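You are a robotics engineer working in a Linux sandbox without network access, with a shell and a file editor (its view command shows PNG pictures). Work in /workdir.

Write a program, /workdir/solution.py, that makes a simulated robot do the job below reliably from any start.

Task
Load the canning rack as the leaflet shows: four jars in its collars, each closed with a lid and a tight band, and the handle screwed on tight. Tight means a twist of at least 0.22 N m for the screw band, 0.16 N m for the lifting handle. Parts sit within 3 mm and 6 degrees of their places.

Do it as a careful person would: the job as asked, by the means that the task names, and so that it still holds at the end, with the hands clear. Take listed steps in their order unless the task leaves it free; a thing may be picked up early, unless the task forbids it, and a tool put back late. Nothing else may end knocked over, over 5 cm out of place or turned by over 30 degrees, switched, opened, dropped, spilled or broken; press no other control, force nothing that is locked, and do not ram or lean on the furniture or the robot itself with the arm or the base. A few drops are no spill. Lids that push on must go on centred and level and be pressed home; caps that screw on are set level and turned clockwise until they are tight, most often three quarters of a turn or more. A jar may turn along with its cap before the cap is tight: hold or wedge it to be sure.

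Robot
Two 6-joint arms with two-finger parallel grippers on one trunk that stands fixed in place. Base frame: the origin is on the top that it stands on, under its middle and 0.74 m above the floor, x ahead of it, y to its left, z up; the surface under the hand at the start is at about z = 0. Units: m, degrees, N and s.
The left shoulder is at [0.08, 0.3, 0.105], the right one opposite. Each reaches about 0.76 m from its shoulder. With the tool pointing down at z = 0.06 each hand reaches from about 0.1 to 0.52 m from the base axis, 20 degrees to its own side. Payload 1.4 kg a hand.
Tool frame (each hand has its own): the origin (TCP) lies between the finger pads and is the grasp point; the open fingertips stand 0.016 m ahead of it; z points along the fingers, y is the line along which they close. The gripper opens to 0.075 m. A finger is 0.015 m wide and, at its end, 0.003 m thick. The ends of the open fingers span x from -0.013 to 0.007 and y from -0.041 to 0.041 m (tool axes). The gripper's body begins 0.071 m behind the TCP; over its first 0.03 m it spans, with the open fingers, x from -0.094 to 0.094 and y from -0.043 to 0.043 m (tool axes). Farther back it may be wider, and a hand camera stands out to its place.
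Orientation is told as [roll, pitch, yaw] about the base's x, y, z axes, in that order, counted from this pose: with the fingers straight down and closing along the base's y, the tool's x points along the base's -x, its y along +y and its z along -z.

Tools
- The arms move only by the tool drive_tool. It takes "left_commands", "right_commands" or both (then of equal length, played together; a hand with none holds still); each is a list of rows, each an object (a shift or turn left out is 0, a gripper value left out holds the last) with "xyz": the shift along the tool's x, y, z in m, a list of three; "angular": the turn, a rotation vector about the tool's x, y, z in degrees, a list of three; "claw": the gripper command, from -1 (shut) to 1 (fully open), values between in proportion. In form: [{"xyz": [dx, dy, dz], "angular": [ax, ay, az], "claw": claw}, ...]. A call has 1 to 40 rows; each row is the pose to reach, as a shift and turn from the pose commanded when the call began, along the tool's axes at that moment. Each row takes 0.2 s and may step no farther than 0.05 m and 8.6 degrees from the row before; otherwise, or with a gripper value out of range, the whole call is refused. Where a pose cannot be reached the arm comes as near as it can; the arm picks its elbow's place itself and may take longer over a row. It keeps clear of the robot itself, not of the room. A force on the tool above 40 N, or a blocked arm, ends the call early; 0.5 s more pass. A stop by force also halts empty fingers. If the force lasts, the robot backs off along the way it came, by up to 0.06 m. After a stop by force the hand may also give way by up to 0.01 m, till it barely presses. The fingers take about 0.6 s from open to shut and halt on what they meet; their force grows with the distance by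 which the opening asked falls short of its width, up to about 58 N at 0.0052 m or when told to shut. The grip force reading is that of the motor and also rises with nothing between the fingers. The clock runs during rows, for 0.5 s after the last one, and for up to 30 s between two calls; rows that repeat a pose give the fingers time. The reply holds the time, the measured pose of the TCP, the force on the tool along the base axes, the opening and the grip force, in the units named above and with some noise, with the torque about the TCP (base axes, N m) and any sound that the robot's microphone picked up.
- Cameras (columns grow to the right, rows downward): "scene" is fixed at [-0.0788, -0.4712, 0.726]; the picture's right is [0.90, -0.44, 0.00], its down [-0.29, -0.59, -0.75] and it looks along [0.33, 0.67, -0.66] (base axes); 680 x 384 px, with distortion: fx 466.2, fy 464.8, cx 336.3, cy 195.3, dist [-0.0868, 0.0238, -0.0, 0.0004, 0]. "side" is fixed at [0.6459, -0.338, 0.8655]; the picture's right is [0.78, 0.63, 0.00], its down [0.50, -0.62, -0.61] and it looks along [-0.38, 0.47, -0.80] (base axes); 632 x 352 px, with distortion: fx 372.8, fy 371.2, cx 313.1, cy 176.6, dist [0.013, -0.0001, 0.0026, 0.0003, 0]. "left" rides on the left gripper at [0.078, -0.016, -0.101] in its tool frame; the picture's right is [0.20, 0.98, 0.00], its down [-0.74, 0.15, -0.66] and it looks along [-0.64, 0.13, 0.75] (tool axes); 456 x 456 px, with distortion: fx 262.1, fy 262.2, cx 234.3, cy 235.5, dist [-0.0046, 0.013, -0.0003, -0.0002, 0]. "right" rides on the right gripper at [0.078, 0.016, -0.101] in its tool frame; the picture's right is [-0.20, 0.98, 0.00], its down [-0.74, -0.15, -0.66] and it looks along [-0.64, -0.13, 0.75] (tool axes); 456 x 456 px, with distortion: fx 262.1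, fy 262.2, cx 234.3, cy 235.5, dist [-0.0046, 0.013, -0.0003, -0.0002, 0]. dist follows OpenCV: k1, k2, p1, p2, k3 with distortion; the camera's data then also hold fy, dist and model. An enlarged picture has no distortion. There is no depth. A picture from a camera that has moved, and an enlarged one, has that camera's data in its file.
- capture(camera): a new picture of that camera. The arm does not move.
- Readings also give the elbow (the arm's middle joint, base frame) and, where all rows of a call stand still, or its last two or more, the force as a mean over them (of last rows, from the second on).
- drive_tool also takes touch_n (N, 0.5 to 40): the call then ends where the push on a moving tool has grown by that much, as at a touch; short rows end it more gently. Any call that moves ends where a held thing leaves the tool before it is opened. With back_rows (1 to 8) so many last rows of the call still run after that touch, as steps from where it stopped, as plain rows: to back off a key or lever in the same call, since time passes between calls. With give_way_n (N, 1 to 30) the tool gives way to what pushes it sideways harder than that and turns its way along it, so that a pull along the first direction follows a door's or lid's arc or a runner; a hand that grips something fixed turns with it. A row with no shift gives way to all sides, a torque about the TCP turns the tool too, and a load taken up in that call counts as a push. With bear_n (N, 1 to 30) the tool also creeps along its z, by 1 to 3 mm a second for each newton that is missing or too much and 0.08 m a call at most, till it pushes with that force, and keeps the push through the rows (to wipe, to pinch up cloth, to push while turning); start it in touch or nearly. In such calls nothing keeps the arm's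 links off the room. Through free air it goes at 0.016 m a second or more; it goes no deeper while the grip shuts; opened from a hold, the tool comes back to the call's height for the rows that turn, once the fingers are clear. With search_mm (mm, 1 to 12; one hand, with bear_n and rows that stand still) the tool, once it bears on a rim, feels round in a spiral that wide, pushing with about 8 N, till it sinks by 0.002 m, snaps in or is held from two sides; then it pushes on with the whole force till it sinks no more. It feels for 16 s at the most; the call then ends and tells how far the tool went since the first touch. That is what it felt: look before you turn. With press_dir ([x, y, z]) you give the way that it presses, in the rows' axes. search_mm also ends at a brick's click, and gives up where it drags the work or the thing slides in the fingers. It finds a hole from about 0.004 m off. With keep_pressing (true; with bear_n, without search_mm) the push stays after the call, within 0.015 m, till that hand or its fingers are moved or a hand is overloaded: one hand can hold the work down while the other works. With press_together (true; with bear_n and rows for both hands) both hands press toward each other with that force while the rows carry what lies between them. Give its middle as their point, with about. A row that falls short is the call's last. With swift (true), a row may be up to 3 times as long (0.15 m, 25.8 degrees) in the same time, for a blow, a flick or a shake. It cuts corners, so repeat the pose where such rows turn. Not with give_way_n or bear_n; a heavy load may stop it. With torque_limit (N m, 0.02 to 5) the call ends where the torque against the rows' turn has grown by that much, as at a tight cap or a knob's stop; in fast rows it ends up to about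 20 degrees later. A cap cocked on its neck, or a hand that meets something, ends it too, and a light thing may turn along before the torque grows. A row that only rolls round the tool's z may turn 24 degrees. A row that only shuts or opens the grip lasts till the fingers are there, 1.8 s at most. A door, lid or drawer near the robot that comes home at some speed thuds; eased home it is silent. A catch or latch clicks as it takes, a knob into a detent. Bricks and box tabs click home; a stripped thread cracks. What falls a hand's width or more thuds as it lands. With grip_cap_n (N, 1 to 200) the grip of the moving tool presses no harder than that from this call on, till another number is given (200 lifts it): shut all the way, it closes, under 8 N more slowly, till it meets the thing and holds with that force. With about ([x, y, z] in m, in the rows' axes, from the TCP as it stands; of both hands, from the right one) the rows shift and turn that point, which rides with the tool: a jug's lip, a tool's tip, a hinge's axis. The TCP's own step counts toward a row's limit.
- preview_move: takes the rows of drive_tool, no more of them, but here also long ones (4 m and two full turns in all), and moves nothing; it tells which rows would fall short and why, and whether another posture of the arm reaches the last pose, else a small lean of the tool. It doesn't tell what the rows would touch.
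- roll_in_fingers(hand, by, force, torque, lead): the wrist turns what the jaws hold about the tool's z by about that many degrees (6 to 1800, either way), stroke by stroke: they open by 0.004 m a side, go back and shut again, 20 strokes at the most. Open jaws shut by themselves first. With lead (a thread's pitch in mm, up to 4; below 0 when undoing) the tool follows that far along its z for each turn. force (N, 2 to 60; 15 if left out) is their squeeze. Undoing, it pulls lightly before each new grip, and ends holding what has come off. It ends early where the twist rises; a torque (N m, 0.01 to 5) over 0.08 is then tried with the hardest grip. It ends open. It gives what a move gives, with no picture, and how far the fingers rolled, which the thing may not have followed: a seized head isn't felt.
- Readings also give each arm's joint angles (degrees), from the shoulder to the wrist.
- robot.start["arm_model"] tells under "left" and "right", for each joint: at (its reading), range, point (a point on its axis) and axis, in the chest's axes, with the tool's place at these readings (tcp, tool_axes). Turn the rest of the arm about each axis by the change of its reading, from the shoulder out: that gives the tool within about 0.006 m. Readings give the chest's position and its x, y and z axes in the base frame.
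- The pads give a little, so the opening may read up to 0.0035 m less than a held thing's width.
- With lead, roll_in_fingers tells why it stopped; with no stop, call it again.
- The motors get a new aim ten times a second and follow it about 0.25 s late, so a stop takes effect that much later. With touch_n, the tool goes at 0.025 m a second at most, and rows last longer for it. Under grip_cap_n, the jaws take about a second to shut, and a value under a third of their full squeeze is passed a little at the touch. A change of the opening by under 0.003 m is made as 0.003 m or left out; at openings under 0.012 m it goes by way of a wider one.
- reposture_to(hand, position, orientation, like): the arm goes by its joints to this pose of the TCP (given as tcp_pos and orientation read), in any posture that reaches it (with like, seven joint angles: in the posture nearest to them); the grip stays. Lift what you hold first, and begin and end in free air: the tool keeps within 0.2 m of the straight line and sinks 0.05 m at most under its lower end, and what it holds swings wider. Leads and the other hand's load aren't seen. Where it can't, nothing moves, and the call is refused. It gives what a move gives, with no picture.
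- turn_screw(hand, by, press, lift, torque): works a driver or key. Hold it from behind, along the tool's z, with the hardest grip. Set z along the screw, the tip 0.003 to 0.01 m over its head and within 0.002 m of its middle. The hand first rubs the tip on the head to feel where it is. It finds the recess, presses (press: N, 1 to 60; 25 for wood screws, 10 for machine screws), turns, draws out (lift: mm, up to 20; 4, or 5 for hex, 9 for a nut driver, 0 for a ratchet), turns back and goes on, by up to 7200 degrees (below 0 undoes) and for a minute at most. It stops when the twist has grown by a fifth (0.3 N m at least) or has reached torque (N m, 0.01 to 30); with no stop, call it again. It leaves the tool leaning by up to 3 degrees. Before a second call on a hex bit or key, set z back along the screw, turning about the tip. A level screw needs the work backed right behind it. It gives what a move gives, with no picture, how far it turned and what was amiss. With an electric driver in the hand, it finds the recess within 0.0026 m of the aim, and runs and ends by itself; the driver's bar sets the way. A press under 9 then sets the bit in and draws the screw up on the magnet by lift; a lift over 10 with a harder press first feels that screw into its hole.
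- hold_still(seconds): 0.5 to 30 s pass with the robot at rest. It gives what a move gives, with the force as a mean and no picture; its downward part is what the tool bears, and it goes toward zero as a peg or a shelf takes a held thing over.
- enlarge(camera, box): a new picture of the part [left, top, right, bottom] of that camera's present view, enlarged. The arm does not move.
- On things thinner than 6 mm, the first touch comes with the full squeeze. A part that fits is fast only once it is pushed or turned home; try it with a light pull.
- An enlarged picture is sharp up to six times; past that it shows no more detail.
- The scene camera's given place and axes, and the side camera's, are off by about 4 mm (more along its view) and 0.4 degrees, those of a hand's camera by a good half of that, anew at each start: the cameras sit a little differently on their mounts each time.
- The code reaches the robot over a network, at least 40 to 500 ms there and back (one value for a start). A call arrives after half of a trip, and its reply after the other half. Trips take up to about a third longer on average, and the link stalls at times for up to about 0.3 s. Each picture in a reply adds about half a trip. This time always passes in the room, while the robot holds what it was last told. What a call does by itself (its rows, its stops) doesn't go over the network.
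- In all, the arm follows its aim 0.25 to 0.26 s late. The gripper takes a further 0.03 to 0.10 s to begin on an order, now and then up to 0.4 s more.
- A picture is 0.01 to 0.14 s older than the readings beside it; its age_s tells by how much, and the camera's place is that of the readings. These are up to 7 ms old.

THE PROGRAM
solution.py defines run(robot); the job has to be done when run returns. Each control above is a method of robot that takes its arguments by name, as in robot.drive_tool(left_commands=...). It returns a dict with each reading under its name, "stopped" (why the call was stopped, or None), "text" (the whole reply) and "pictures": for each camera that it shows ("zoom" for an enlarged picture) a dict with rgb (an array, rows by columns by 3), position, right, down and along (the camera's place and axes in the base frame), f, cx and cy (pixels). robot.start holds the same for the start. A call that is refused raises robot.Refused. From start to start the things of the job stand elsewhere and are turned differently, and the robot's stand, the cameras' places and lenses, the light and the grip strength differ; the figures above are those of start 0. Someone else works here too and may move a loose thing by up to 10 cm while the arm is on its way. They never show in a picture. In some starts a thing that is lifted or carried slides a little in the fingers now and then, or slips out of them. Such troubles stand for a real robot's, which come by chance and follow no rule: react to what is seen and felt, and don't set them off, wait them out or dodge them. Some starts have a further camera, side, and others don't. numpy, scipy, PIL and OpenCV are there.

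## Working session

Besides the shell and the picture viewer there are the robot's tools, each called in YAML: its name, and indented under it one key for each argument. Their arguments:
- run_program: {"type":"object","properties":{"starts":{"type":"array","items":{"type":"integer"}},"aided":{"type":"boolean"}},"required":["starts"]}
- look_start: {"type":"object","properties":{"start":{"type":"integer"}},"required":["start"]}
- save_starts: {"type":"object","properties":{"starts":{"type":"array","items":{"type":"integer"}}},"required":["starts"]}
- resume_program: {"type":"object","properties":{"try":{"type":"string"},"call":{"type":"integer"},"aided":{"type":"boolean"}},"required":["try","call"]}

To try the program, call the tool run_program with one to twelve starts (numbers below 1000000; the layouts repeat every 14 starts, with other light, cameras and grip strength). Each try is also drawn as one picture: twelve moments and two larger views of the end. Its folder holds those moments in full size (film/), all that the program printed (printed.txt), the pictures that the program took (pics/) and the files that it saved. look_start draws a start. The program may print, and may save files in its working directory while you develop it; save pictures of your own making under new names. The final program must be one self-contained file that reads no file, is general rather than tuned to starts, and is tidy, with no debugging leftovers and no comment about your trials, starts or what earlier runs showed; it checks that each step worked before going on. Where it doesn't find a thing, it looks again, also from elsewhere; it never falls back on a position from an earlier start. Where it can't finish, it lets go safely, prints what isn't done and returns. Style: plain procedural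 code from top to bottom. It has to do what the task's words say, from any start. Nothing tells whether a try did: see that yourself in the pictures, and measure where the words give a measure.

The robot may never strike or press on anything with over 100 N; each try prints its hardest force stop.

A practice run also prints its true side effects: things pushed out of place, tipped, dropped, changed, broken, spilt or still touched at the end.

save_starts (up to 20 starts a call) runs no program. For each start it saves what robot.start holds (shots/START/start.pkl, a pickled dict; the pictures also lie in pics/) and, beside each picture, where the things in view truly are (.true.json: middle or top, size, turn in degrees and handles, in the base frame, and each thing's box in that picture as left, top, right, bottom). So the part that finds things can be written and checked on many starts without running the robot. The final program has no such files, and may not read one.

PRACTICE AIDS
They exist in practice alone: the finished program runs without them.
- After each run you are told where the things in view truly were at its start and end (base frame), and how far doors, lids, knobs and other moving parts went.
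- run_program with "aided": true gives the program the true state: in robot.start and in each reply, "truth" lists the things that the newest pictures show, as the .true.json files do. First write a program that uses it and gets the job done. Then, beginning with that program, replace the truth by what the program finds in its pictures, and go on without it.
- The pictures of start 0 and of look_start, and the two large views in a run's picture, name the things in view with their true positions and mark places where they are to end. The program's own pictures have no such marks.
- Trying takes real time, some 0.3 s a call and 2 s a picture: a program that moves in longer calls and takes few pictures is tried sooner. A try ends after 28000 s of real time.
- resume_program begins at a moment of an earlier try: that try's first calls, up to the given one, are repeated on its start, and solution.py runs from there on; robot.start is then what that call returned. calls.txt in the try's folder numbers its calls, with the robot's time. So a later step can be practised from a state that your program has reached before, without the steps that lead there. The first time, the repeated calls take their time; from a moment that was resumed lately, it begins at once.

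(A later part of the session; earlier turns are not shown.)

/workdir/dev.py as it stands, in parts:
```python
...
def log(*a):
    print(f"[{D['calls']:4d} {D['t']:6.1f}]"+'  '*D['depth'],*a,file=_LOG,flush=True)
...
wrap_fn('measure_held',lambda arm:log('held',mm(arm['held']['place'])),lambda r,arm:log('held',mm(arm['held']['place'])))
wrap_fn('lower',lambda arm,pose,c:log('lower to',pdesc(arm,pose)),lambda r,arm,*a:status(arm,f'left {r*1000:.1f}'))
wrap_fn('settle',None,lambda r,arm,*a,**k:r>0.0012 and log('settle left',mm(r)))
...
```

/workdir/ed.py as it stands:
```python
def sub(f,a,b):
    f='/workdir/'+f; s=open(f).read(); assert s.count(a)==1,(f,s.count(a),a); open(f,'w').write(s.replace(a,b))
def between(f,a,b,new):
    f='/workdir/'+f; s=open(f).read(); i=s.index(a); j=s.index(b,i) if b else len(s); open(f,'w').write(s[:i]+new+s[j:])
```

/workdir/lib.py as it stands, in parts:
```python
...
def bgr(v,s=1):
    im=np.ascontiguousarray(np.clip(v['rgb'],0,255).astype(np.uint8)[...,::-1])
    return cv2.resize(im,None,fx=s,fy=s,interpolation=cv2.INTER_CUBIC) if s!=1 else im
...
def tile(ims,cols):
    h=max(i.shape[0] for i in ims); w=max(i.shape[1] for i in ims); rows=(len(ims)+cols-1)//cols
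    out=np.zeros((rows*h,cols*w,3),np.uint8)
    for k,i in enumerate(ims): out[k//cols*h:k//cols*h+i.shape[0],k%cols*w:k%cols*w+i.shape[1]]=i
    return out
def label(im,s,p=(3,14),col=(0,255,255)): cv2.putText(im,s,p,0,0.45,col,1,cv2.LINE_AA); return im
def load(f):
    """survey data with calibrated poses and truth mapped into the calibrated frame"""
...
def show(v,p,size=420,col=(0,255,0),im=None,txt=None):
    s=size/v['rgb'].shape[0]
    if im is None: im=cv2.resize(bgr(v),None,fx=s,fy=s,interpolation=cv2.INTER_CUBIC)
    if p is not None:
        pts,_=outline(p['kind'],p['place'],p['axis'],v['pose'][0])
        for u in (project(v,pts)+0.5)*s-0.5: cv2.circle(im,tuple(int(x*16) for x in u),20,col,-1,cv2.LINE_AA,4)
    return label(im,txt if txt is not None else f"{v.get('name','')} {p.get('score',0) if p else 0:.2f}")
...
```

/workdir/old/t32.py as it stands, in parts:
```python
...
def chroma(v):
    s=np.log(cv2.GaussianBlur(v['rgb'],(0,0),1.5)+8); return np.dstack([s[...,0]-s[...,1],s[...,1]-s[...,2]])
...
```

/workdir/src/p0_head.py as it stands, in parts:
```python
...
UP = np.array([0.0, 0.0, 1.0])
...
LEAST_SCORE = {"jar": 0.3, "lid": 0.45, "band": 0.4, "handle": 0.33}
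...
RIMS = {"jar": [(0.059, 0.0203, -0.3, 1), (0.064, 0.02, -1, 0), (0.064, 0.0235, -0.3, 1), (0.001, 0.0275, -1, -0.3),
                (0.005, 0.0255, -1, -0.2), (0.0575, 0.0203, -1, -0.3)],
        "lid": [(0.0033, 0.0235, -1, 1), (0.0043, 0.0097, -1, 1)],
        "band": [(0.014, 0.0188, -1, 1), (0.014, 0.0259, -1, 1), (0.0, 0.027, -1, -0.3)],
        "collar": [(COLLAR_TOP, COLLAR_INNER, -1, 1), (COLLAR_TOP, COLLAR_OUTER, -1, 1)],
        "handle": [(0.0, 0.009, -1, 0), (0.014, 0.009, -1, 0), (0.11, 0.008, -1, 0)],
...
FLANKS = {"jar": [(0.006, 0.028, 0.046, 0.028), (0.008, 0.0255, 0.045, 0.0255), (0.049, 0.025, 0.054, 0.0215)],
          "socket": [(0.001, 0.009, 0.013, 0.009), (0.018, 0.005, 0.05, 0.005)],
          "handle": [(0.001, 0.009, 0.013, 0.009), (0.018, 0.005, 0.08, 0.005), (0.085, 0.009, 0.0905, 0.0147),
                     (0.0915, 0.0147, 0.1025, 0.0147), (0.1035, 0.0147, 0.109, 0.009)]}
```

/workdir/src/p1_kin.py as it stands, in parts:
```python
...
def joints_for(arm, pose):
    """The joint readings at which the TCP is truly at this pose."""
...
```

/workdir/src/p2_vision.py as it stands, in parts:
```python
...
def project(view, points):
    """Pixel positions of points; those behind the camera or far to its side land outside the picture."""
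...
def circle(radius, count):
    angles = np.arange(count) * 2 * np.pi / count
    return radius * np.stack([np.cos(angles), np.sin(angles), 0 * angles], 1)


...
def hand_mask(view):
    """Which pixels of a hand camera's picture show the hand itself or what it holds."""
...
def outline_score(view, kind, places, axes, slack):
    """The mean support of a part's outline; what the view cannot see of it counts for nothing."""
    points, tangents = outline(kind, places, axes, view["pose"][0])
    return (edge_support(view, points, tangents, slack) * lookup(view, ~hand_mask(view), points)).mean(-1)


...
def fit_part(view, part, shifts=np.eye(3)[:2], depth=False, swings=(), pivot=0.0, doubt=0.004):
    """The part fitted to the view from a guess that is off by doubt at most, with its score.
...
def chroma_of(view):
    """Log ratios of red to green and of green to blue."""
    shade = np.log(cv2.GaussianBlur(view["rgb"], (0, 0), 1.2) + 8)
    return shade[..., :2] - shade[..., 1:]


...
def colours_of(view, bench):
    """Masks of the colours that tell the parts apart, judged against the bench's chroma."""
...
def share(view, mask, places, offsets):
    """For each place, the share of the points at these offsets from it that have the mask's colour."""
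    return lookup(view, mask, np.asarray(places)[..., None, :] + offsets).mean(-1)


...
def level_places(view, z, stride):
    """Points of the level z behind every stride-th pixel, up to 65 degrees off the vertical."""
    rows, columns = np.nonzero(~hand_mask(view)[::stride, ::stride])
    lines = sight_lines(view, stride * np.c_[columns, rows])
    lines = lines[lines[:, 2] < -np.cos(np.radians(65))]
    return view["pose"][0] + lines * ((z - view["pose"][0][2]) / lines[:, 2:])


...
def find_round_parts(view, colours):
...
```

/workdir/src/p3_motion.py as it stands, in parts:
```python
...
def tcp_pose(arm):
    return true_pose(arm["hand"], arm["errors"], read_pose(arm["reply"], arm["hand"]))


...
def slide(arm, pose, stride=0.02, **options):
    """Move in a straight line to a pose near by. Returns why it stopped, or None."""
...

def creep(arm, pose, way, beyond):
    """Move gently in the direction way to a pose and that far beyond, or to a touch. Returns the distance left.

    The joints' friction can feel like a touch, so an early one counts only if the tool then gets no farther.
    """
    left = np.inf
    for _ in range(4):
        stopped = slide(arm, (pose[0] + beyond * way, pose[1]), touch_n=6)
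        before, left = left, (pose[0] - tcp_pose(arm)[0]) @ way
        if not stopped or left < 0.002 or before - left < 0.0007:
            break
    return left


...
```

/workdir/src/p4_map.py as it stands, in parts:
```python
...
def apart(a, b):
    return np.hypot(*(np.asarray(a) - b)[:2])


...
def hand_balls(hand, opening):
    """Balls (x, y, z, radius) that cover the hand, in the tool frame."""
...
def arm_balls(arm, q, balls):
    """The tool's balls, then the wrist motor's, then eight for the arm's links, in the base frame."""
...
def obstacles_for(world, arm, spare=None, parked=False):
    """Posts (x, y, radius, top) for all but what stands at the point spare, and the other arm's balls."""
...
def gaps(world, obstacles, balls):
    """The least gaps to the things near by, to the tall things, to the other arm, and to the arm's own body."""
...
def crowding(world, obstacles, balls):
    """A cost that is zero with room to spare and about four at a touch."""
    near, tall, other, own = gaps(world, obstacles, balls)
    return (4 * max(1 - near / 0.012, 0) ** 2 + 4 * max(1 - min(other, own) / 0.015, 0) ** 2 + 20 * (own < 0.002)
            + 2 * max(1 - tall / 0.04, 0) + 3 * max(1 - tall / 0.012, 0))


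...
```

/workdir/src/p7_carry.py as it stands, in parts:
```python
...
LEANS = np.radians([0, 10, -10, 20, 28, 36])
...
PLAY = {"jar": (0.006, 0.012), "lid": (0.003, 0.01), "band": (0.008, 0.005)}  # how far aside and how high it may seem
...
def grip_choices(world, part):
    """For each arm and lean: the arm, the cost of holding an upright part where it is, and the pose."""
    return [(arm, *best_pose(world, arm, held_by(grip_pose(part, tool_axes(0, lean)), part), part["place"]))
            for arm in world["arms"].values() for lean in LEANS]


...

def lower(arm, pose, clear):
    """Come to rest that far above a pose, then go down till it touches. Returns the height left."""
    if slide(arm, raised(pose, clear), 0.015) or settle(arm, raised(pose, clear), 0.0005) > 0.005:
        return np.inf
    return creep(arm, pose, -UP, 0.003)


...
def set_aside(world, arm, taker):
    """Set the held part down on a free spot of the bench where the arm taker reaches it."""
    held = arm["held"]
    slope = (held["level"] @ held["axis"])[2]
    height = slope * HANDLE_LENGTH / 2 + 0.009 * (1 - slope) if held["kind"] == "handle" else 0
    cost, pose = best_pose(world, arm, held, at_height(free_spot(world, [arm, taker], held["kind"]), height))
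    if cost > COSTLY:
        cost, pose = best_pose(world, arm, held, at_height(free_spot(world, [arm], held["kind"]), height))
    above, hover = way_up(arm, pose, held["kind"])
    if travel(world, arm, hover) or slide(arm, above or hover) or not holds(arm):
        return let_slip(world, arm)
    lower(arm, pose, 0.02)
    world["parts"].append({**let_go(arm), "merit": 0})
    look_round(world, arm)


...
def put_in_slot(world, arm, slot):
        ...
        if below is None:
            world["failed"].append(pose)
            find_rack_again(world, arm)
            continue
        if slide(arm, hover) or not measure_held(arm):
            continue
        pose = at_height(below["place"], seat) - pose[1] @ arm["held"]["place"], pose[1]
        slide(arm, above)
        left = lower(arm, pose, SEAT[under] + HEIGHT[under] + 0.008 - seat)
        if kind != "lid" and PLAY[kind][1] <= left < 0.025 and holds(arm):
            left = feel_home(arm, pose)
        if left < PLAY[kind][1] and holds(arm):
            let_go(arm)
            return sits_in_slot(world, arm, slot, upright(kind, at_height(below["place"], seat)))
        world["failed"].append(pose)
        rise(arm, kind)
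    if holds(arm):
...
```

```bash
cd /workdir && for k in jar lid band; do :; done; grep -hE "errand|  left |settle left" runs/036_start9/log.txt runs/036_start11/log.txt | awk '{ if ($0 ~ /errand/) {match($0,/errand [a-z]+/); printf "\n%s ", substr($0,RSTART+7,RLENGTH-7)} else if ($0 ~ /settle left/) {printf "s%s ", $NF} else {match($0,/left [-0-9.]+/); printf "%s ", substr($0,RSTART+5,RLENGTH-5)} }' | tr '\n' '|'; cat > e1.py <<'EOF'
from ed import *
between('src/p3_motion.py','''    The joints' friction can feel like a touch''','''def claw_for''','''    The joints' friction can feel like a touch, so an early one is tried again, and more firmly if far too early.
    """
    left, force = np.inf, 6
    for _ in range(4):
        stopped = slide(arm, (pose[0] + beyond * way, pose[1]), touch_n=force)
        before, left = left, (pose[0] - tcp_pose(arm)[0]) @ way
        if not stopped or left < 0.002 or (left < 0.005 and before - left < 0.0007):
            break
        force += 5 * bool(left >= 0.005)
    return left


''')
EOF
python3 e1.py
python3 - <<'EOF'
from lib import *
w,D=pickle.load(open('runs/036_start6/ckpt/498.pkl','rb'))
part=[p for p in w['parts'] if p['kind']=='band'][0]
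for (arm,cost,pose),l in zip(grip_choices(w,part),np.tile(LEANS,2)): print(arm['hand'],round(np.degrees(l)),round(cost,2),np.round(np.degrees(joints_for(arm,pose))), np.round(gaps(w,obstacles_for(w,arm,part['place'],True),arm_balls(arm,joints_for(arm,pose),hand_balls(arm['hand'],0.072))),3))
EOF
```

```text
|jar -0.6 |jar s1.3 -1.8 |jar 1.2 |jar 9.3 9.5 6.8 5.4 |lid 5.7 |lid s1.5 0.8 |lid 5.0 |lid 6.5 |band 0.3 -2.7 |band s32.7 |band s1.4 -0.7 -3.2 |band 0.7 -3.3 |band s33.1 |band -0.3 -2.5 0.8 1.8 |jar -1.1 |jar -1.6 |jar 5.3 |jar -0.4 |lid 2.3 |lid 7.8 8.4 7.9 8.2 7.1 |lid 8.6 9.1 8.4 8.8 7.0 |lid 2.3 |lid |lid |lid |lid |lid 2.9 |lid 6.9 |band 3.1 -2.7 |band 1.9 |band -0.2 -1.7 |band 0.1 -2.7 |band -0.1 -3.4 1.9 1.6 left 0 62.45 [ -85.   43.   68.   67.    0. -105.] [ 0.028  0.047 -0.017 -0.034]
left 10 97.52 [ -88.   47.   59.   75.   -9. -109.] [ 0.014  0.027 -0.046 -0.033]
left -10 62.7 [ -81.   41.   74.   61.   10. -101.] [ 0.032  0.068  0.016 -0.034]
left 20 87.25 [-88.  45.  63.  67.  20.  84.] [ 0.016  0.072 -0.04  -0.037]
left 28 46.65 [-87.  31.  88.  35.  16.  34.] [ 0.011  0.059 -0.002 -0.014]
left 36 25.08 [-87.  24. 103.  16.  11.  17.] [ 0.016  0.068  0.026 -0.002]
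right 0 33.84 [ 79. -18. 144.  53.  -2.  22.] [ 0.02   0.054  0.226 -0.013]
right 10 33.17 [ 84. -29. 150.  51.   3.  26.] [ 0.014  0.043  0.244 -0.012]
right -10 29.55 [ 82.  -5. 137.  58.  -3.   8.] [ 0.004  0.078  0.198 -0.003]
right 20 49.2 [ 93. -38. 153.  52.  14.  50.] [ 0.023  0.013  0.265 -0.024]
right 28 64.59 [ 67. -33. 152.  59. -30. -86.] [ 0.012  0.064  0.288 -0.035]
right 36 66.92 [  55.  -29.  152.   63.  -37. -100.] [ 0.009  0.077  0.317 -0.036]
```

```bash
cd /workdir && sed -n '275,326p' runs/036_start6/log.txt | cut -c1-210; python3 t50.py | tail -32
```

```text
[ 607  993.0] pick_up False r [  61.2 -166.6  117.9] q [105. -31. 128.  83.  -2. -81.] lean 0 F [0.2, -1.0, -1.0] M [0.04, -0.02, -0.01] w 0.0719 g 0.2
[ 607  993.0] CKPT 607 ['band', 'band', 'lid', 'band']
[ 607  993.0] errand band [  62.6 -167.6    0. ] r [  63.1 -165.9   17.1] q [ 82.  -5. 137.  58.  -3.   8.] lean 10 slot 2 cpu 1.8
[ 612 1005.4]   fit band@[  60.2 -168.5    0.8] sc 0.83 err [ 0.5 -4.4  0.8] tilt 0 yaw 0.0 moved [-0.6  1.   0.8]
[ 618 1014.5] pick_up True r [  63.3 -157.7  117.5] q [ 82. -10. 118.  82.  -3.   8.] lean 10 F [-0.8, -0.7, -1.1] M [0.02, -0.03, -0.01] w 0.0518 g 26.9
[ 620 1018.8]   track_rack [346.3 105.7   0. ] [ 1.  -2.5]
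[ 621 1018.8]   fit lid@[300.8  60.   66. ] sc 0.76 err [ 1.1 -2.8  0. ] tilt 0 yaw -169.0 moved [ 0.6 -0.3  0. ]
[ 622 1020.8]   held [-1.2  0.  17.2]
[ 623 1020.8]     fit band@[299.5  61.5 106.4] sc 0.25 err [ 3.8 -4.4  6.4] tilt 14 yaw 93.0 moved [ 3.3 -2.8  4.7]
[ 623 1020.8]   held [-1.2  0.  17.2]
[ 624 1022.2]   lower to r [299.   60.3  79.1] q [  65.   31.   76.   69.    8. -104.] lean 10
[ 628 1026.9]   left 6.0 r [300.2  60.5  85.2] q [  65.   31.   75.   71.    8. -104.] lean 10 F [-0.7, -0.3, 0.1] M [0.0, 0.0, 0.0] w 0.0518 g 26.8
[ 630 1046.4]   feel_home -0.0 r [298.3  63.9  79.1] q [  66.   33.   74.   71.   10. -103.] lean 12 F [-2.4, -1.4, 7.1] M [0.06, -0.07, -0.01] w 0.0518 g 26.9
[ 633 1049.0]     fit band@[298.6  62.7  63.5] sc 0.76 err [-1.1 -1.1  1.5] tilt 0 yaw 93.0 moved [-0.1 -0.3  1.5]
[ 633 1049.0]   sits False
[ 633 1049.0] put_in_slot False
[ 633 1049.0] CKPT 633 ['band', 'band', 'lid', 'band']
[ 633 1049.0] errand band [298.6  62.7  63.5] l [298.6  62.7  80. ] q [-45.  24.  85.  70.   0.   2.] lean 0 slot 2 cpu 1.5
[ 638 1066.7]   fit band@[300.1  63.1  62.6] sc 0.83 err [ 0.4 -0.7  0.6] tilt 0 yaw 93.0 moved [ 1.4  0.4 -0.9]
[ 643 1073.8] pick_up True l [301.1  62.6 117.1] q [-45.  24.  76.  79.   0.   3.] lean 0 F [-2.4, 1.3, -4.1] M [-0.01, -0.02, 0.02] w 0.0521 g 24.4
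[ 645 1075.1]   track_rack [345.7 106.8   0. ] [ 0.4 -1.4]
[ 646 1075.1]   fit lid@[296.7  64.3  66. ] sc 0.10 err [-53.4 -30.9 -39. ] tilt 1 yaw -169.0 moved [-2.9  2.9  0. ]
[ 646 1075.1]   find_rack_again
[ 652 1086.7]     track_rack [346.4 106.3   0. ] [ 1.2 -1.9]
[ 652 1086.7]   rack [346.4 106.3   0. ]
[ 654 1092.5]   track_rack [343.6 107.    0. ] [-1.7 -1.2]
[ 655 1092.5]   fit lid@[297.   64.6  66. ] sc 0.08 err [-57.2 -36.5 -59. ] tilt 14 yaw -168.0 moved [-0.1  2.6  0. ]
[ 655 1092.5]   find_rack_again
[ 657 1094.5]     track_rack [449.6 185.    0. ] [104.3  76.8]
[ 657 1094.5]   rack [449.6 185.    0. ]
[ 659 1101.1]   track_rack [449.6 185.    0. ] [104.3  76.8]
[ 660 1101.1]   fit lid@[390.3 155.4  66. ] sc 0.22 err [-1.6  1.8  1. ] tilt 0 yaw 123.0 moved [-2.2  0.9  0. ]
[ 660 1101.1]   find_rack_again
[ 664 1110.2]     track_rack [441.5 109.4   0. ] [96.2  1.2]
[ 664 1110.2]   rack [441.5 109.4   0. ]
[ 666 1117.0]   track_rack [441.5 109.4   0. ] [96.2  1.2]
[ 667 1117.0]   fit lid@[394.8  62.3  66. ] sc 0.11 err [ 6.1  2.7 -1. ] tilt 3 yaw -44.0 moved [-2.7  0.5  0. ]
[ 667 1117.0]   find_rack_again
[ 669 1120.8]     track_rack [346.9 106.5   0. ] [ 1.7 -1.8]
[ 669 1120.8]   rack [346.9 106.5   0. ]
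[ 669 1120.8]   set_aside
[ 671 1128.1]     lower to l [180.   25.   16.5] q [-67.  20. 105.  54.   0.   2.] lean 0
[ 672 1130.7]          STOP {} stopped in row 7 (left hand): the force on the tool passed its limit at 48 N (the readings are from after the stop); the commanded pose is now the mea
[ 673 1132.5]            STOP {} stopped in row 3 (left hand): the force on the tool passed its limit at 54 N (the readings are from after the stop); the commanded pose is now the mea
[ 674 1134.3]            STOP {} stopped in row 3 (left hand): the force on the tool passed its limit at 52 N (the readings are from after the stop); the commanded pose is now the mea
[ 675 1136.1]            STOP {} stopped in row 3 (left hand): the force on the tool passed its limit at 51 N (the readings are from after the stop); the commanded pose is now the mea
[ 676 1137.9]            STOP {} stopped in row 3 (left hand): the force on the tool passed its limit at 53 N (the readings are from after the stop); the commanded pose is now the mea
[ 676 1137.9]       settle left 25.4
[ 678 1139.8]     left 46.6 l [180.3  25.1  63.1] q [-67.  16. 100.  62.  -0.   2.] lean 1 F [0.1, 0.8, -1.2] M [-0.09, 0.02, -0.05] w 0.0518 g 24.8
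[ 681 1142.6] put_in_slot False
[ 681 1142.6] CKPT 681 ['band', 'band', 'lid', 'band']
[ 681 1142.6] errand band [200.7  -3.    0. ] l [200.7  -3.   16.5] q [-65.  27.  95.  57.   0.   2.] lean 0 slot 2 cpu 1.8
short   0 gap   -6 r 105 sw    0 z 120 q [  0. -38. 130.  78.  -0.  -1.]
short   0 gap   -4 r 106 sw   -0 z 120 q [-21. -35. 130.  85.  -0.  61.]
short   0 gap   -2 r 108 sw  -80 z 120 q [-61. -33. 129.  84.  -0. -53.]
short   0 gap    3 r 111 sw   30 z 120 q [ 47. -31. 128.  83.  -0. -47.]
short   0 gap   18 r 111 sw   -0 z 120 q [-11. -28. 127.  81.  -0.  28.]
=====
((np.int64(18), np.float64(0.056)), np.float64(0.0), np.float64(0.07), 0, -0.008)
((np.int64(18), np.float64(0.06)), np.float64(0.0), np.float64(0.07), -0.01, -0.008)
((np.int64(19), np.float64(0.04)), np.float64(0.02), np.float64(0.08), 0, -0.008)
((np.int64(19), np.float64(0.04)), np.float64(0.02), np.float64(0.08), 0.01, -0.008)
((np.int64(19), np.float64(0.068)), np.float64(0.0), np.float64(0.06), -0.01, -0.008)
((np.int64(20), np.float64(0.032)), np.float64(0.02), np.float64(0.09), 0.01, -0.008)
((np.int64(20), np.float64(0.036000000000000004)), np.float64(0.02), np.float64(0.09), 0, -0.008)
((np.int64(20), np.float64(0.048)), np.float64(0.0), np.float64(0.08), 0, -0.008)
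short   5 gap   -4 box    5 r 124 sw   30 z 36 q [ 59. -24. 146.  63.   8. -57.]
short   4 gap    2 box   18 r 125 sw   30 z 45 q [ 35. -33. 145.  62.  -8. -51.]
short   7 gap   -5 box   40 r 148 sw   60 z 81 q [ 62. -28. 135.  63.  -3. -16.]
short   3 gap   -1 box   68 r 88 sw   -0 z 120 q [-11. -33. 129.  84.  -0.  23.]
short   0 gap  -14 box   18 r 90 sw   60 z 80 q [ 54. -32. 138.  74.  -0.  12.]
short   8 gap   -1 box   23 r 124 sw    0 z 17 q [ 20. -30. 152.  59.  -0. -74.]
short   6 gap    4 box   19 r 118 sw   30 z 17 q [  3. -19. 148.  58.  -8.  48.]
short  13 gap   -4 box   17 r 103 sw    0 z 36 q [ 15. -30. 147.  63.  -0. -37.]
short   0 gap   33 box   -6 r 140 sw  -80 z 36 q [-92.  -8. 135.  62.  -4.  23.]
short   5 gap   -3 box   48 r 106 sw   90 z 120 q [ 97. -38. 130.  83.  -9. -63.]
short  22 gap   -2 box    5 r 102 sw  -40 z 17 q [-13. -21. 149.  59.   6. -40.]
short   6 gap   -3 box   84 r 144 sw   -0 z 81 q [ -3. -38. 140.  62. -11. -33.]
short   6 gap    2 box   53 r 142 sw  -40 z 17 q [-31.  -5. 137.  57.   3. -19.]
short  12 gap   -7 box   68 r 148 sw  -40 z 81 q [-39. -28. 135.  63.  -1.  -7.]
short   0 gap   21 box   -3 r 124 sw  -40 z 17 q [-54. -10. 142.  57.  -4.  24.]
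short   0 gap    4 box   -6 r 138 sw   90 z 37 q [100. -19. 141.  58.  -0. -32.]
short   4 gap   17 box    3 r 142 sw  -80 z 46 q [-76. -38. 147.  55.  13.  39.]
short   5 gap   -2 box   52 r 161 sw  -40 z 17 q [-40. -10. 139.  51.  -0.   2.]
```

```bash
cd /workdir && cat > e1.py <<'EOF'
from ed import *
sub('src/p4_map.py',''' + 20 * (own < 0.002)''','')
sub('src/p3_motion.py','''def creep(arm, pose, way, beyond):''','''def creep(arm, pose, way, beyond, close=0.005):''')
sub('src/p3_motion.py','''so an early one is tried again, and more firmly if far too early.''','''so an early one is tried again, and more firmly unless it is close.''')
sub('src/p3_motion.py','''(left < 0.005 and before''','''(left < close and before''')
sub('src/p3_motion.py','''bool(left >= 0.005)''','''bool(left >= close)''')
sub('src/p7_carry.py','''def lower(arm, pose, clear):''','''def lower(arm, pose, clear, close=0.005):''')
sub('src/p7_carry.py','''    return creep(arm, pose, -UP, 0.003)''','''    return creep(arm, pose, -UP, 0.003, close)''')
sub('src/p7_carry.py','''+ 0.008 - seat)''','''+ 0.008 - seat, PLAY[kind][1])''')
sub('src/p7_carry.py','''    lower(arm, pose, 0.02)
''','''    lower(arm, pose, 0.02, 0.012)
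''')
sub('dev.py','''lambda arm,pose,c:log('lower to\'''','''lambda arm,pose,*c:log('lower to\'''')
EOF
python3 e1.py; cat t34.py | head -40; cat > t60.py <<'EOF'
from lib import *
views,chroma,centre,*rest=pickle.load(open('tmp/toppled.pkl','rb'))
print(len(views),rest,[v['name'] for v in views])
LEAST_SCORE['fallen']=0.2
RIMS['fallen']=[(0.0,0.0275,-1,0.3),(0.005,0.0255,-1,0),(0.064,0.0235,-1,0.3),(0.0575,0.0203,-1,0)]
FLANKS['fallen']=FLANKS['jar']
ims=[]
for v in views:
    v['rgb']=v['rgb'].astype(np.float32)
    col=colours_of(v,chroma[v['hand']])
    mid=level_places(v,0.028,2)
    mid=mid[share(v,col['red'],mid,circle(0.018,10))>0.8]
    mid=mid[np.linalg.norm(mid-centre,axis=1)<0.05]
    if not len(mid): print(v['name'],'none'); continue
    axes=circle(1,36)
    places=(mid[:,None]-axes*0.032).reshape(-1,3); ax=np.tile(axes,(len(mid),1))
    sc=outline_score(v,'fallen',places,ax,1.6); b=sc.argmax()
    p=fit_part(v,{'kind':'fallen','place':places[b],'axis':ax[b]},swings=np.cross(UP,ax[b]),pivot=0.032)
    opp=sc[ax@ax[b]<-0.5].max()
    up=[q for q in find_round_parts(v,col) if q['kind']=='jar' and apart(q['place'],centre)<0.06]
    print(v['name'],len(mid),f"d {np.linalg.norm(centre-v['pose'][0]):.2f} sc {p['score']:.2f} opp {opp:.2f}",np.round((p['place']+0.032*p['axis'])*1000),round(np.degrees(np.arctan2(p['axis'][1],p['axis'][0]))),[round(q['score'],2) for q in up])
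    im=show(v,p,456*3); u=(project(v,centre)*3).astype(int); im=cv2.copyMakeBorder(im,200,200,200,200,0)[u[1]:u[1]+400,u[0]:u[0]+400]; ims.append(im)
cv2.imwrite('tmp/a.png',tile(ims[:12],4))
EOF
python3 t60.py
```

```text
from lib import *
import time
from multiprocessing import Pool
NAME={'jar':'currant jelly jar','lid':'sealing lid','band':'screw band','handle':'lifting handle'}
def centre(p): return p['place']+p['axis']*(.055 if p['kind']=='handle' else 0)
def job(f):
    D=load(f); B={h:bench_chroma([v for v in D['views'] if v['hand']==h]) for h in HANDS}; out=[]
    T=[t for v in D['views']+D['close'] for t in v['truth']]; t0=time.time()
    for i,v in enumerate(D['views']+D['close']):
        if v.get('zoom'): continue
        c=colours_of(v,B[v['hand']])
        for p in find_round_parts(v,c)+find_handle(v,c):
            t=min([t for t in T if t['name']==NAME[p['kind']]],key=lambda t:np.hypot(*(t['c']-centre(p))[:2]))
            d=centre(p)-v['pose'][0]
            out.append(dict(p,f=f,i=i,close=i>=len(D['views']),err=np.hypot(*(t['c']-centre(p))[:2]),t=tuple(t['centre']),off=np.degrees(np.arctan2(np.hypot(*d[:2]),-d[2]))))
    return out,(time.time()-t0)/33
if __name__=='__main__':
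    R=Pool(os.cpu_count()).map(job,FILES) if (os:=__import__('os')) else 0
    print([round(r[1],1) for r in R]); O=sum([r[0] for r in R],[]); pickle.dump(O,open('tmp/det.pkl','wb'))
    for k in NAME:
        good=[o for o in O if o['kind']==k and o['err']<0.012]; bad=[o for o in O if o['kind']==k and o['err']>=0.012]
        best={}
        for o in good:
            if not o['close']: key=(o['f'],tuple(np.round(np.array(o['t'][:2])/.02))); best[key]=max(best.get(key,0),o['score'])
        print(k,'survey things',len(best),'lowest best',np.sort(list(best.values()))[:8].round(2),'close',len([o for o in good if o['close']]),'err50/90/max',np.percentile([o['err']*1000 for o in good],[50,90,100]).round(1))
        print('   false',len(bad),np.sort([o['score'] for o in bad])[::-1][:14].round(2))
14 [] ['036_start7:1131_left', '036_start7:1133_left', '036_start7:1143_left', '036_start7:1176_left', '036_start7:1178_left', '036_start7:1180_left', '036_start7:1186_left', '036_start7:1188_left', '036_start7:1222_left', '036_start7:1233_left', '036_start7:1267_left', '036_start7:1269_left', '036_start7:1271_left', '036_start7:1279_left']
036_start7:1131_left none
036_start7:1133_left none
036_start7:1143_left none
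036_start7:1176_left none
036_start7:1178_left none
036_start7:1180_left none
036_start7:1186_left none
036_start7:1188_left none
036_start7:1222_left none
036_start7:1233_left 155 d 0.24 sc 0.35 opp 0.44 [370. 294.  28.] -118 []
036_start7:1267_left none
036_start7:1269_left none
036_start7:1271_left 4 d 0.36 sc 0.48 opp 0.37 [373. 299.  28.] 66 []
036_start7:1279_left none
```

```bash
cd /workdir && cat > t60.py <<'EOF'
from lib import *
views,chroma,centre,*rest=pickle.load(open('tmp/toppled.pkl','rb'))
print(centre)
ims=[]
for v in views[:12]:
    v['rgb']=v['rgb'].astype(np.float32)
    col=colours_of(v,chroma[v['hand']])
    im=bgr(v,3); m=cv2.resize(col['red'].astype(np.uint8),None,fx=3,fy=3,interpolation=0)
    cs=cv2.findContours(m,cv2.RETR_LIST,cv2.CHAIN_APPROX_NONE)[0]; cv2.drawContours(im,cs,-1,(255,255,0),1)
    u=(project(v,centre)*3).astype(int); im=cv2.copyMakeBorder(im,200,200,200,200,0)[u[1]+30:u[1]+370,u[0]+30:u[0]+370]; ims.append(label(im.copy(),v['name']))
cv2.imwrite('tmp/a.png',tile(ims[:12],4))
EOF
python3 t60.py
```

```text
[0.373 0.3   0.028]
```

View /workdir/tmp/a.png

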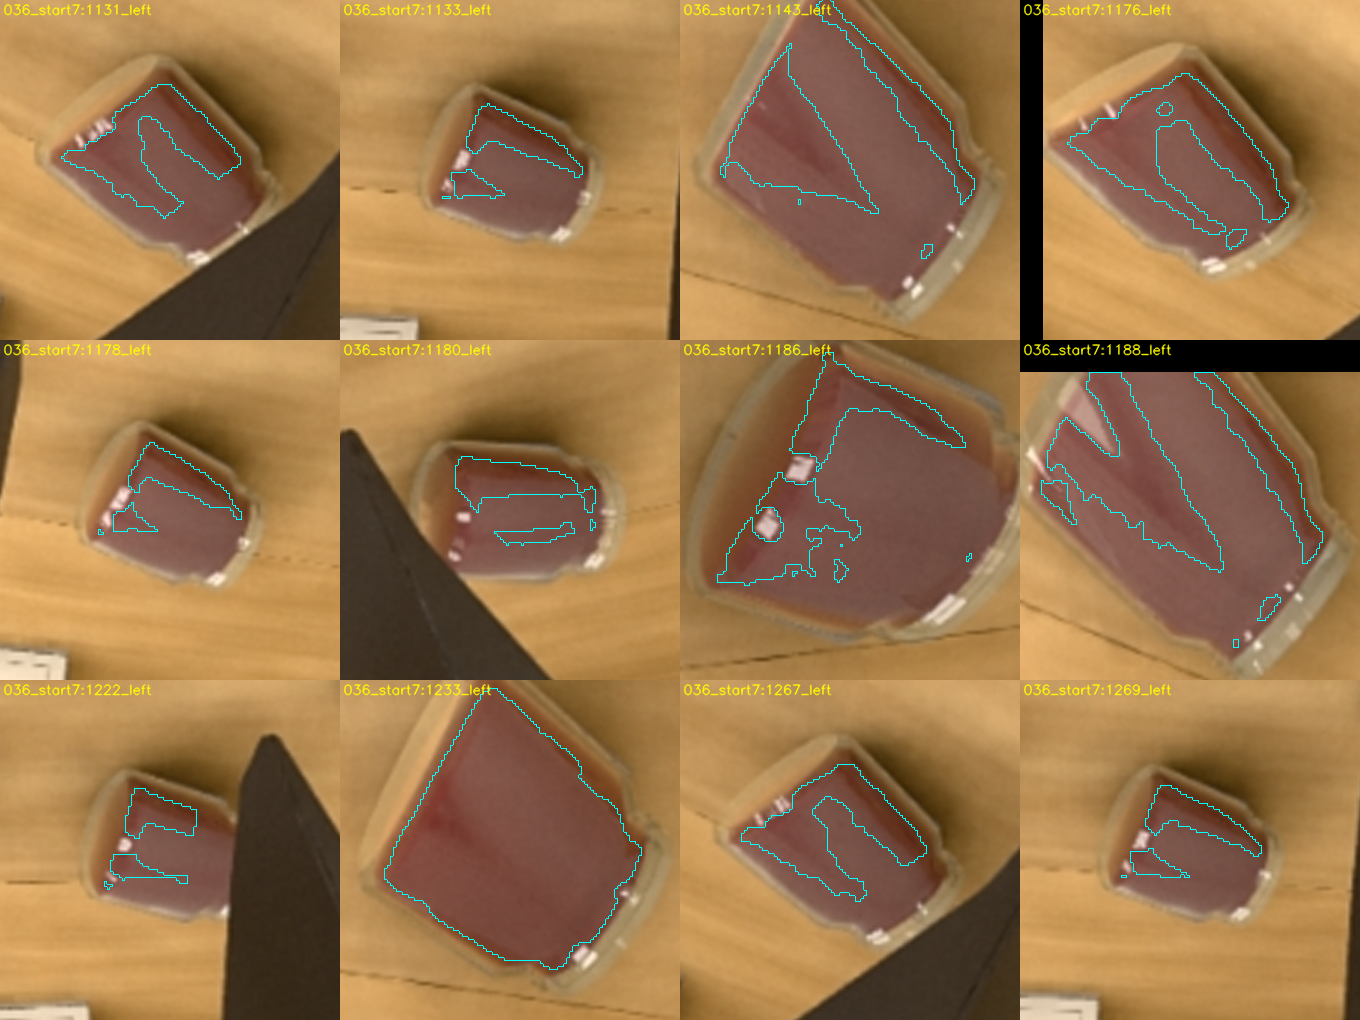

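```bash
cd /workdir && cat > t60.py <<'EOF'
from lib import *
views,chroma,centre,*rest=pickle.load(open('tmp/toppled.pkl','rb'))
VAR={'a':([(0.001,0.0275,-1,0.3),(0.005,0.0255,-1,0),(0.064,0.0235,-1,0.3),(0.0575,0.0215,-1,0)],FLANKS['jar']),
'b':([(0.001,0.0275,-1,1),(0.064,0.0235,-1,1),(0.0575,0.0215,-1,0)],[(0.002,0.028,0.048,0.028),(0.049,0.0275,0.055,0.0235),(0.006,0.0255,0.046,0.0255),(0.049,0.025,0.054,0.0215)]),
'c':([(0.003,0.027,-1,0),(0.064,0.0235,-1,0),(0.0575,0.0215,-1,0)],[(0.002,0.028,0.048,0.028),(0.049,0.0275,0.055,0.0235),(0.006,0.0255,0.046,0.0255),(0.049,0.025,0.054,0.0215)])}
for n,(RIMS['fallen'],FLANKS['fallen']) in VAR.items():
  ims=[]; print(n)
  for v in views:
    v['rgb']=v['rgb'].astype(np.float32)
    red, yellow = np.moveaxis(chroma_of(v) - chroma[v['hand']], 2, 0); hue=red-0.35*yellow
    ruddy=(hue>0.12)&~hand_mask(v)
    mid=level_places(v,0.028,2)
    mid=mid[share(v,ruddy,mid,circle(0.019,10))>0.85]
    mid=mid[np.linalg.norm(mid-centre,axis=1)<0.05]
    if not len(mid): print(v['name'],'none'); continue
    axes=circle(1,36)
    places=(mid[:,None]-axes*0.032).reshape(-1,3); ax=np.tile(axes,(len(mid),1))
    sc=outline_score(v,'fallen',places,ax,1.6); b=sc.argmax()
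    p=fit_part(v,{'kind':'fallen','place':places[b],'axis':ax[b]},swings=np.cross(UP,ax[b]),pivot=0.032)
    sc2=np.where(ax@ax[b]<0.7,sc,0); b2=sc2.argmax()
    p2=fit_part(v,{'kind':'fallen','place':places[b2],'axis':ax[b2]},swings=np.cross(UP,ax[b2]),pivot=0.032)
    print(v['name'],len(mid),f"d {np.linalg.norm(centre-v['pose'][0]):.2f} sc {p['score']:.2f} 2nd {p2['score']:.2f}",np.round((p['place']+0.032*p['axis'])*1000),round(np.degrees(np.arctan2(p['axis'][1],p['axis'][0]))),round(np.degrees(np.arctan2(p2['axis'][1],p2['axis'][0]))))
    im=show(v,p,456*3); u=(project(v,centre)*3).astype(int); im=cv2.copyMakeBorder(im,200,200,200,200,0)[u[1]+30:u[1]+370,u[0]+30:u[0]+370]; ims.append(im)
  if n=='c': cv2.imwrite('tmp/a.png',tile(ims[:8],4))
EOF
python3 t60.py
```

```text
a
036_start7:1131_left 37 d 0.34 sc 0.30 2nd 0.24 [366. 291.  28.] -122 79
036_start7:1133_left 75 d 0.34 sc 0.45 2nd 0.37 [370. 299.  28.] 67 -120
036_start7:1143_left 186 d 0.24 sc 0.48 2nd 0.34 [371. 299.  28.] 65 -109
036_start7:1176_left 163 d 0.34 sc 0.45 2nd 0.34 [370. 298.  28.] 66 -124
036_start7:1178_left 73 d 0.34 sc 0.45 2nd 0.37 [370. 299.  28.] 67 -109
036_start7:1180_left 20 d 0.35 sc 0.31 2nd 0.21 [373. 299.  28.] 71 -117
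036_start7:1186_left 218 d 0.26 sc 0.39 2nd 0.31 [372. 299.  28.] 64 -116
036_start7:1188_left 185 d 0.24 sc 0.39 2nd 0.24 [371. 300.  28.] 64 -129
036_start7:1222_left 8 d 0.34 sc 0.28 2nd 0.23 [366. 288.  28.] -110 64
036_start7:1233_left 188 d 0.24 sc 0.40 2nd 0.36 [372. 299.  28.] 65 -117
036_start7:1267_left 63 d 0.34 sc 0.33 2nd 0.31 [367. 290.  28.] -122 68
036_start7:1269_left 74 d 0.34 sc 0.43 2nd 0.36 [370. 299.  28.] 68 -122
036_start7:1271_left 128 d 0.36 sc 0.44 2nd 0.38 [372. 298.  28.] 67 -125
036_start7:1279_left 184 d 0.24 sc 0.45 2nd 0.33 [371. 300.  28.] 62 -114
b
036_start7:1131_left 37 d 0.34 sc 0.26 2nd 0.22 [367. 291.  28.] -122 75
036_start7:1133_left 75 d 0.34 sc 0.42 2nd 0.26 [371. 299.  28.] 67 -88
036_start7:1143_left 186 d 0.24 sc 0.41 2nd 0.32 [371. 299.  28.] 64 -108
036_start7:1176_left 163 d 0.34 sc 0.43 2nd 0.30 [371. 298.  28.] 65 -101
036_start7:1178_left 73 d 0.34 sc 0.40 2nd 0.30 [370. 299.  28.] 67 -98
036_start7:1180_left 20 d 0.35 sc 0.22 2nd 0.21 [368. 304.  28.] 16 105
036_start7:1186_left 218 d 0.26 sc 0.34 2nd 0.28 [374. 299.  28.] 68 149
036_start7:1188_left 185 d 0.24 sc 0.36 2nd 0.22 [371. 300.  28.] 64 -106
036_start7:1222_left 8 d 0.34 sc 0.24 2nd 0.22 [366. 288.  28.] -110 -14
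036_start7:1233_left 188 d 0.24 sc 0.40 2nd 0.32 [372. 299.  28.] 65 -116
036_start7:1267_left 63 d 0.34 sc 0.29 2nd 0.29 [370. 298.  28.] -108 68
036_start7:1269_left 74 d 0.34 sc 0.40 2nd 0.27 [371. 298.  28.] 67 -94
036_start7:1271_left 128 d 0.36 sc 0.43 2nd 0.29 [372. 298.  28.] 68 -124
036_start7:1279_left 184 d 0.24 sc 0.41 2nd 0.33 [372. 300.  28.] 62 -115
c
036_start7:1131_left 37 d 0.34 sc 0.36 2nd 0.26 [367. 291.  28.] -122 79
036_start7:1133_left 75 d 0.34 sc 0.50 2nd 0.43 [370. 299.  28.] 69 -121
036_start7:1143_left 186 d 0.24 sc 0.51 2nd 0.32 [372. 299.  28.] 63 -109
036_start7:1176_left 163 d 0.34 sc 0.49 2nd 0.43 [371. 297.  28.] 62 -120
036_start7:1178_left 73 d 0.34 sc 0.47 2nd 0.43 [371. 299.  28.] 69 -121
036_start7:1180_left 20 d 0.35 sc 0.29 2nd 0.37 [371. 299.  28.] 38 71
036_start7:1186_left 218 d 0.26 sc 0.44 2nd 0.34 [373. 300.  28.] 63 -115
036_start7:1188_left 185 d 0.24 sc 0.46 2nd 0.30 [371. 300.  28.] 64 -116
036_start7:1222_left 8 d 0.34 sc 0.35 2nd 0.25 [366. 288.  28.] -110 63
036_start7:1233_left 188 d 0.24 sc 0.42 2nd 0.39 [372. 299.  28.] 62 -117
036_start7:1267_left 63 d 0.34 sc 0.39 2nd 0.34 [368. 291.  28.] -120 69
036_start7:1269_left 74 d 0.34 sc 0.48 2nd 0.43 [370. 298.  28.] 69 -119
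036_start7:1271_left 128 d 0.36 sc 0.47 2nd 0.39 [373. 298.  28.] 63 -122
036_start7:1279_left 184 d 0.24 sc 0.51 2nd 0.35 [372. 300.  28.] 62 -117
```

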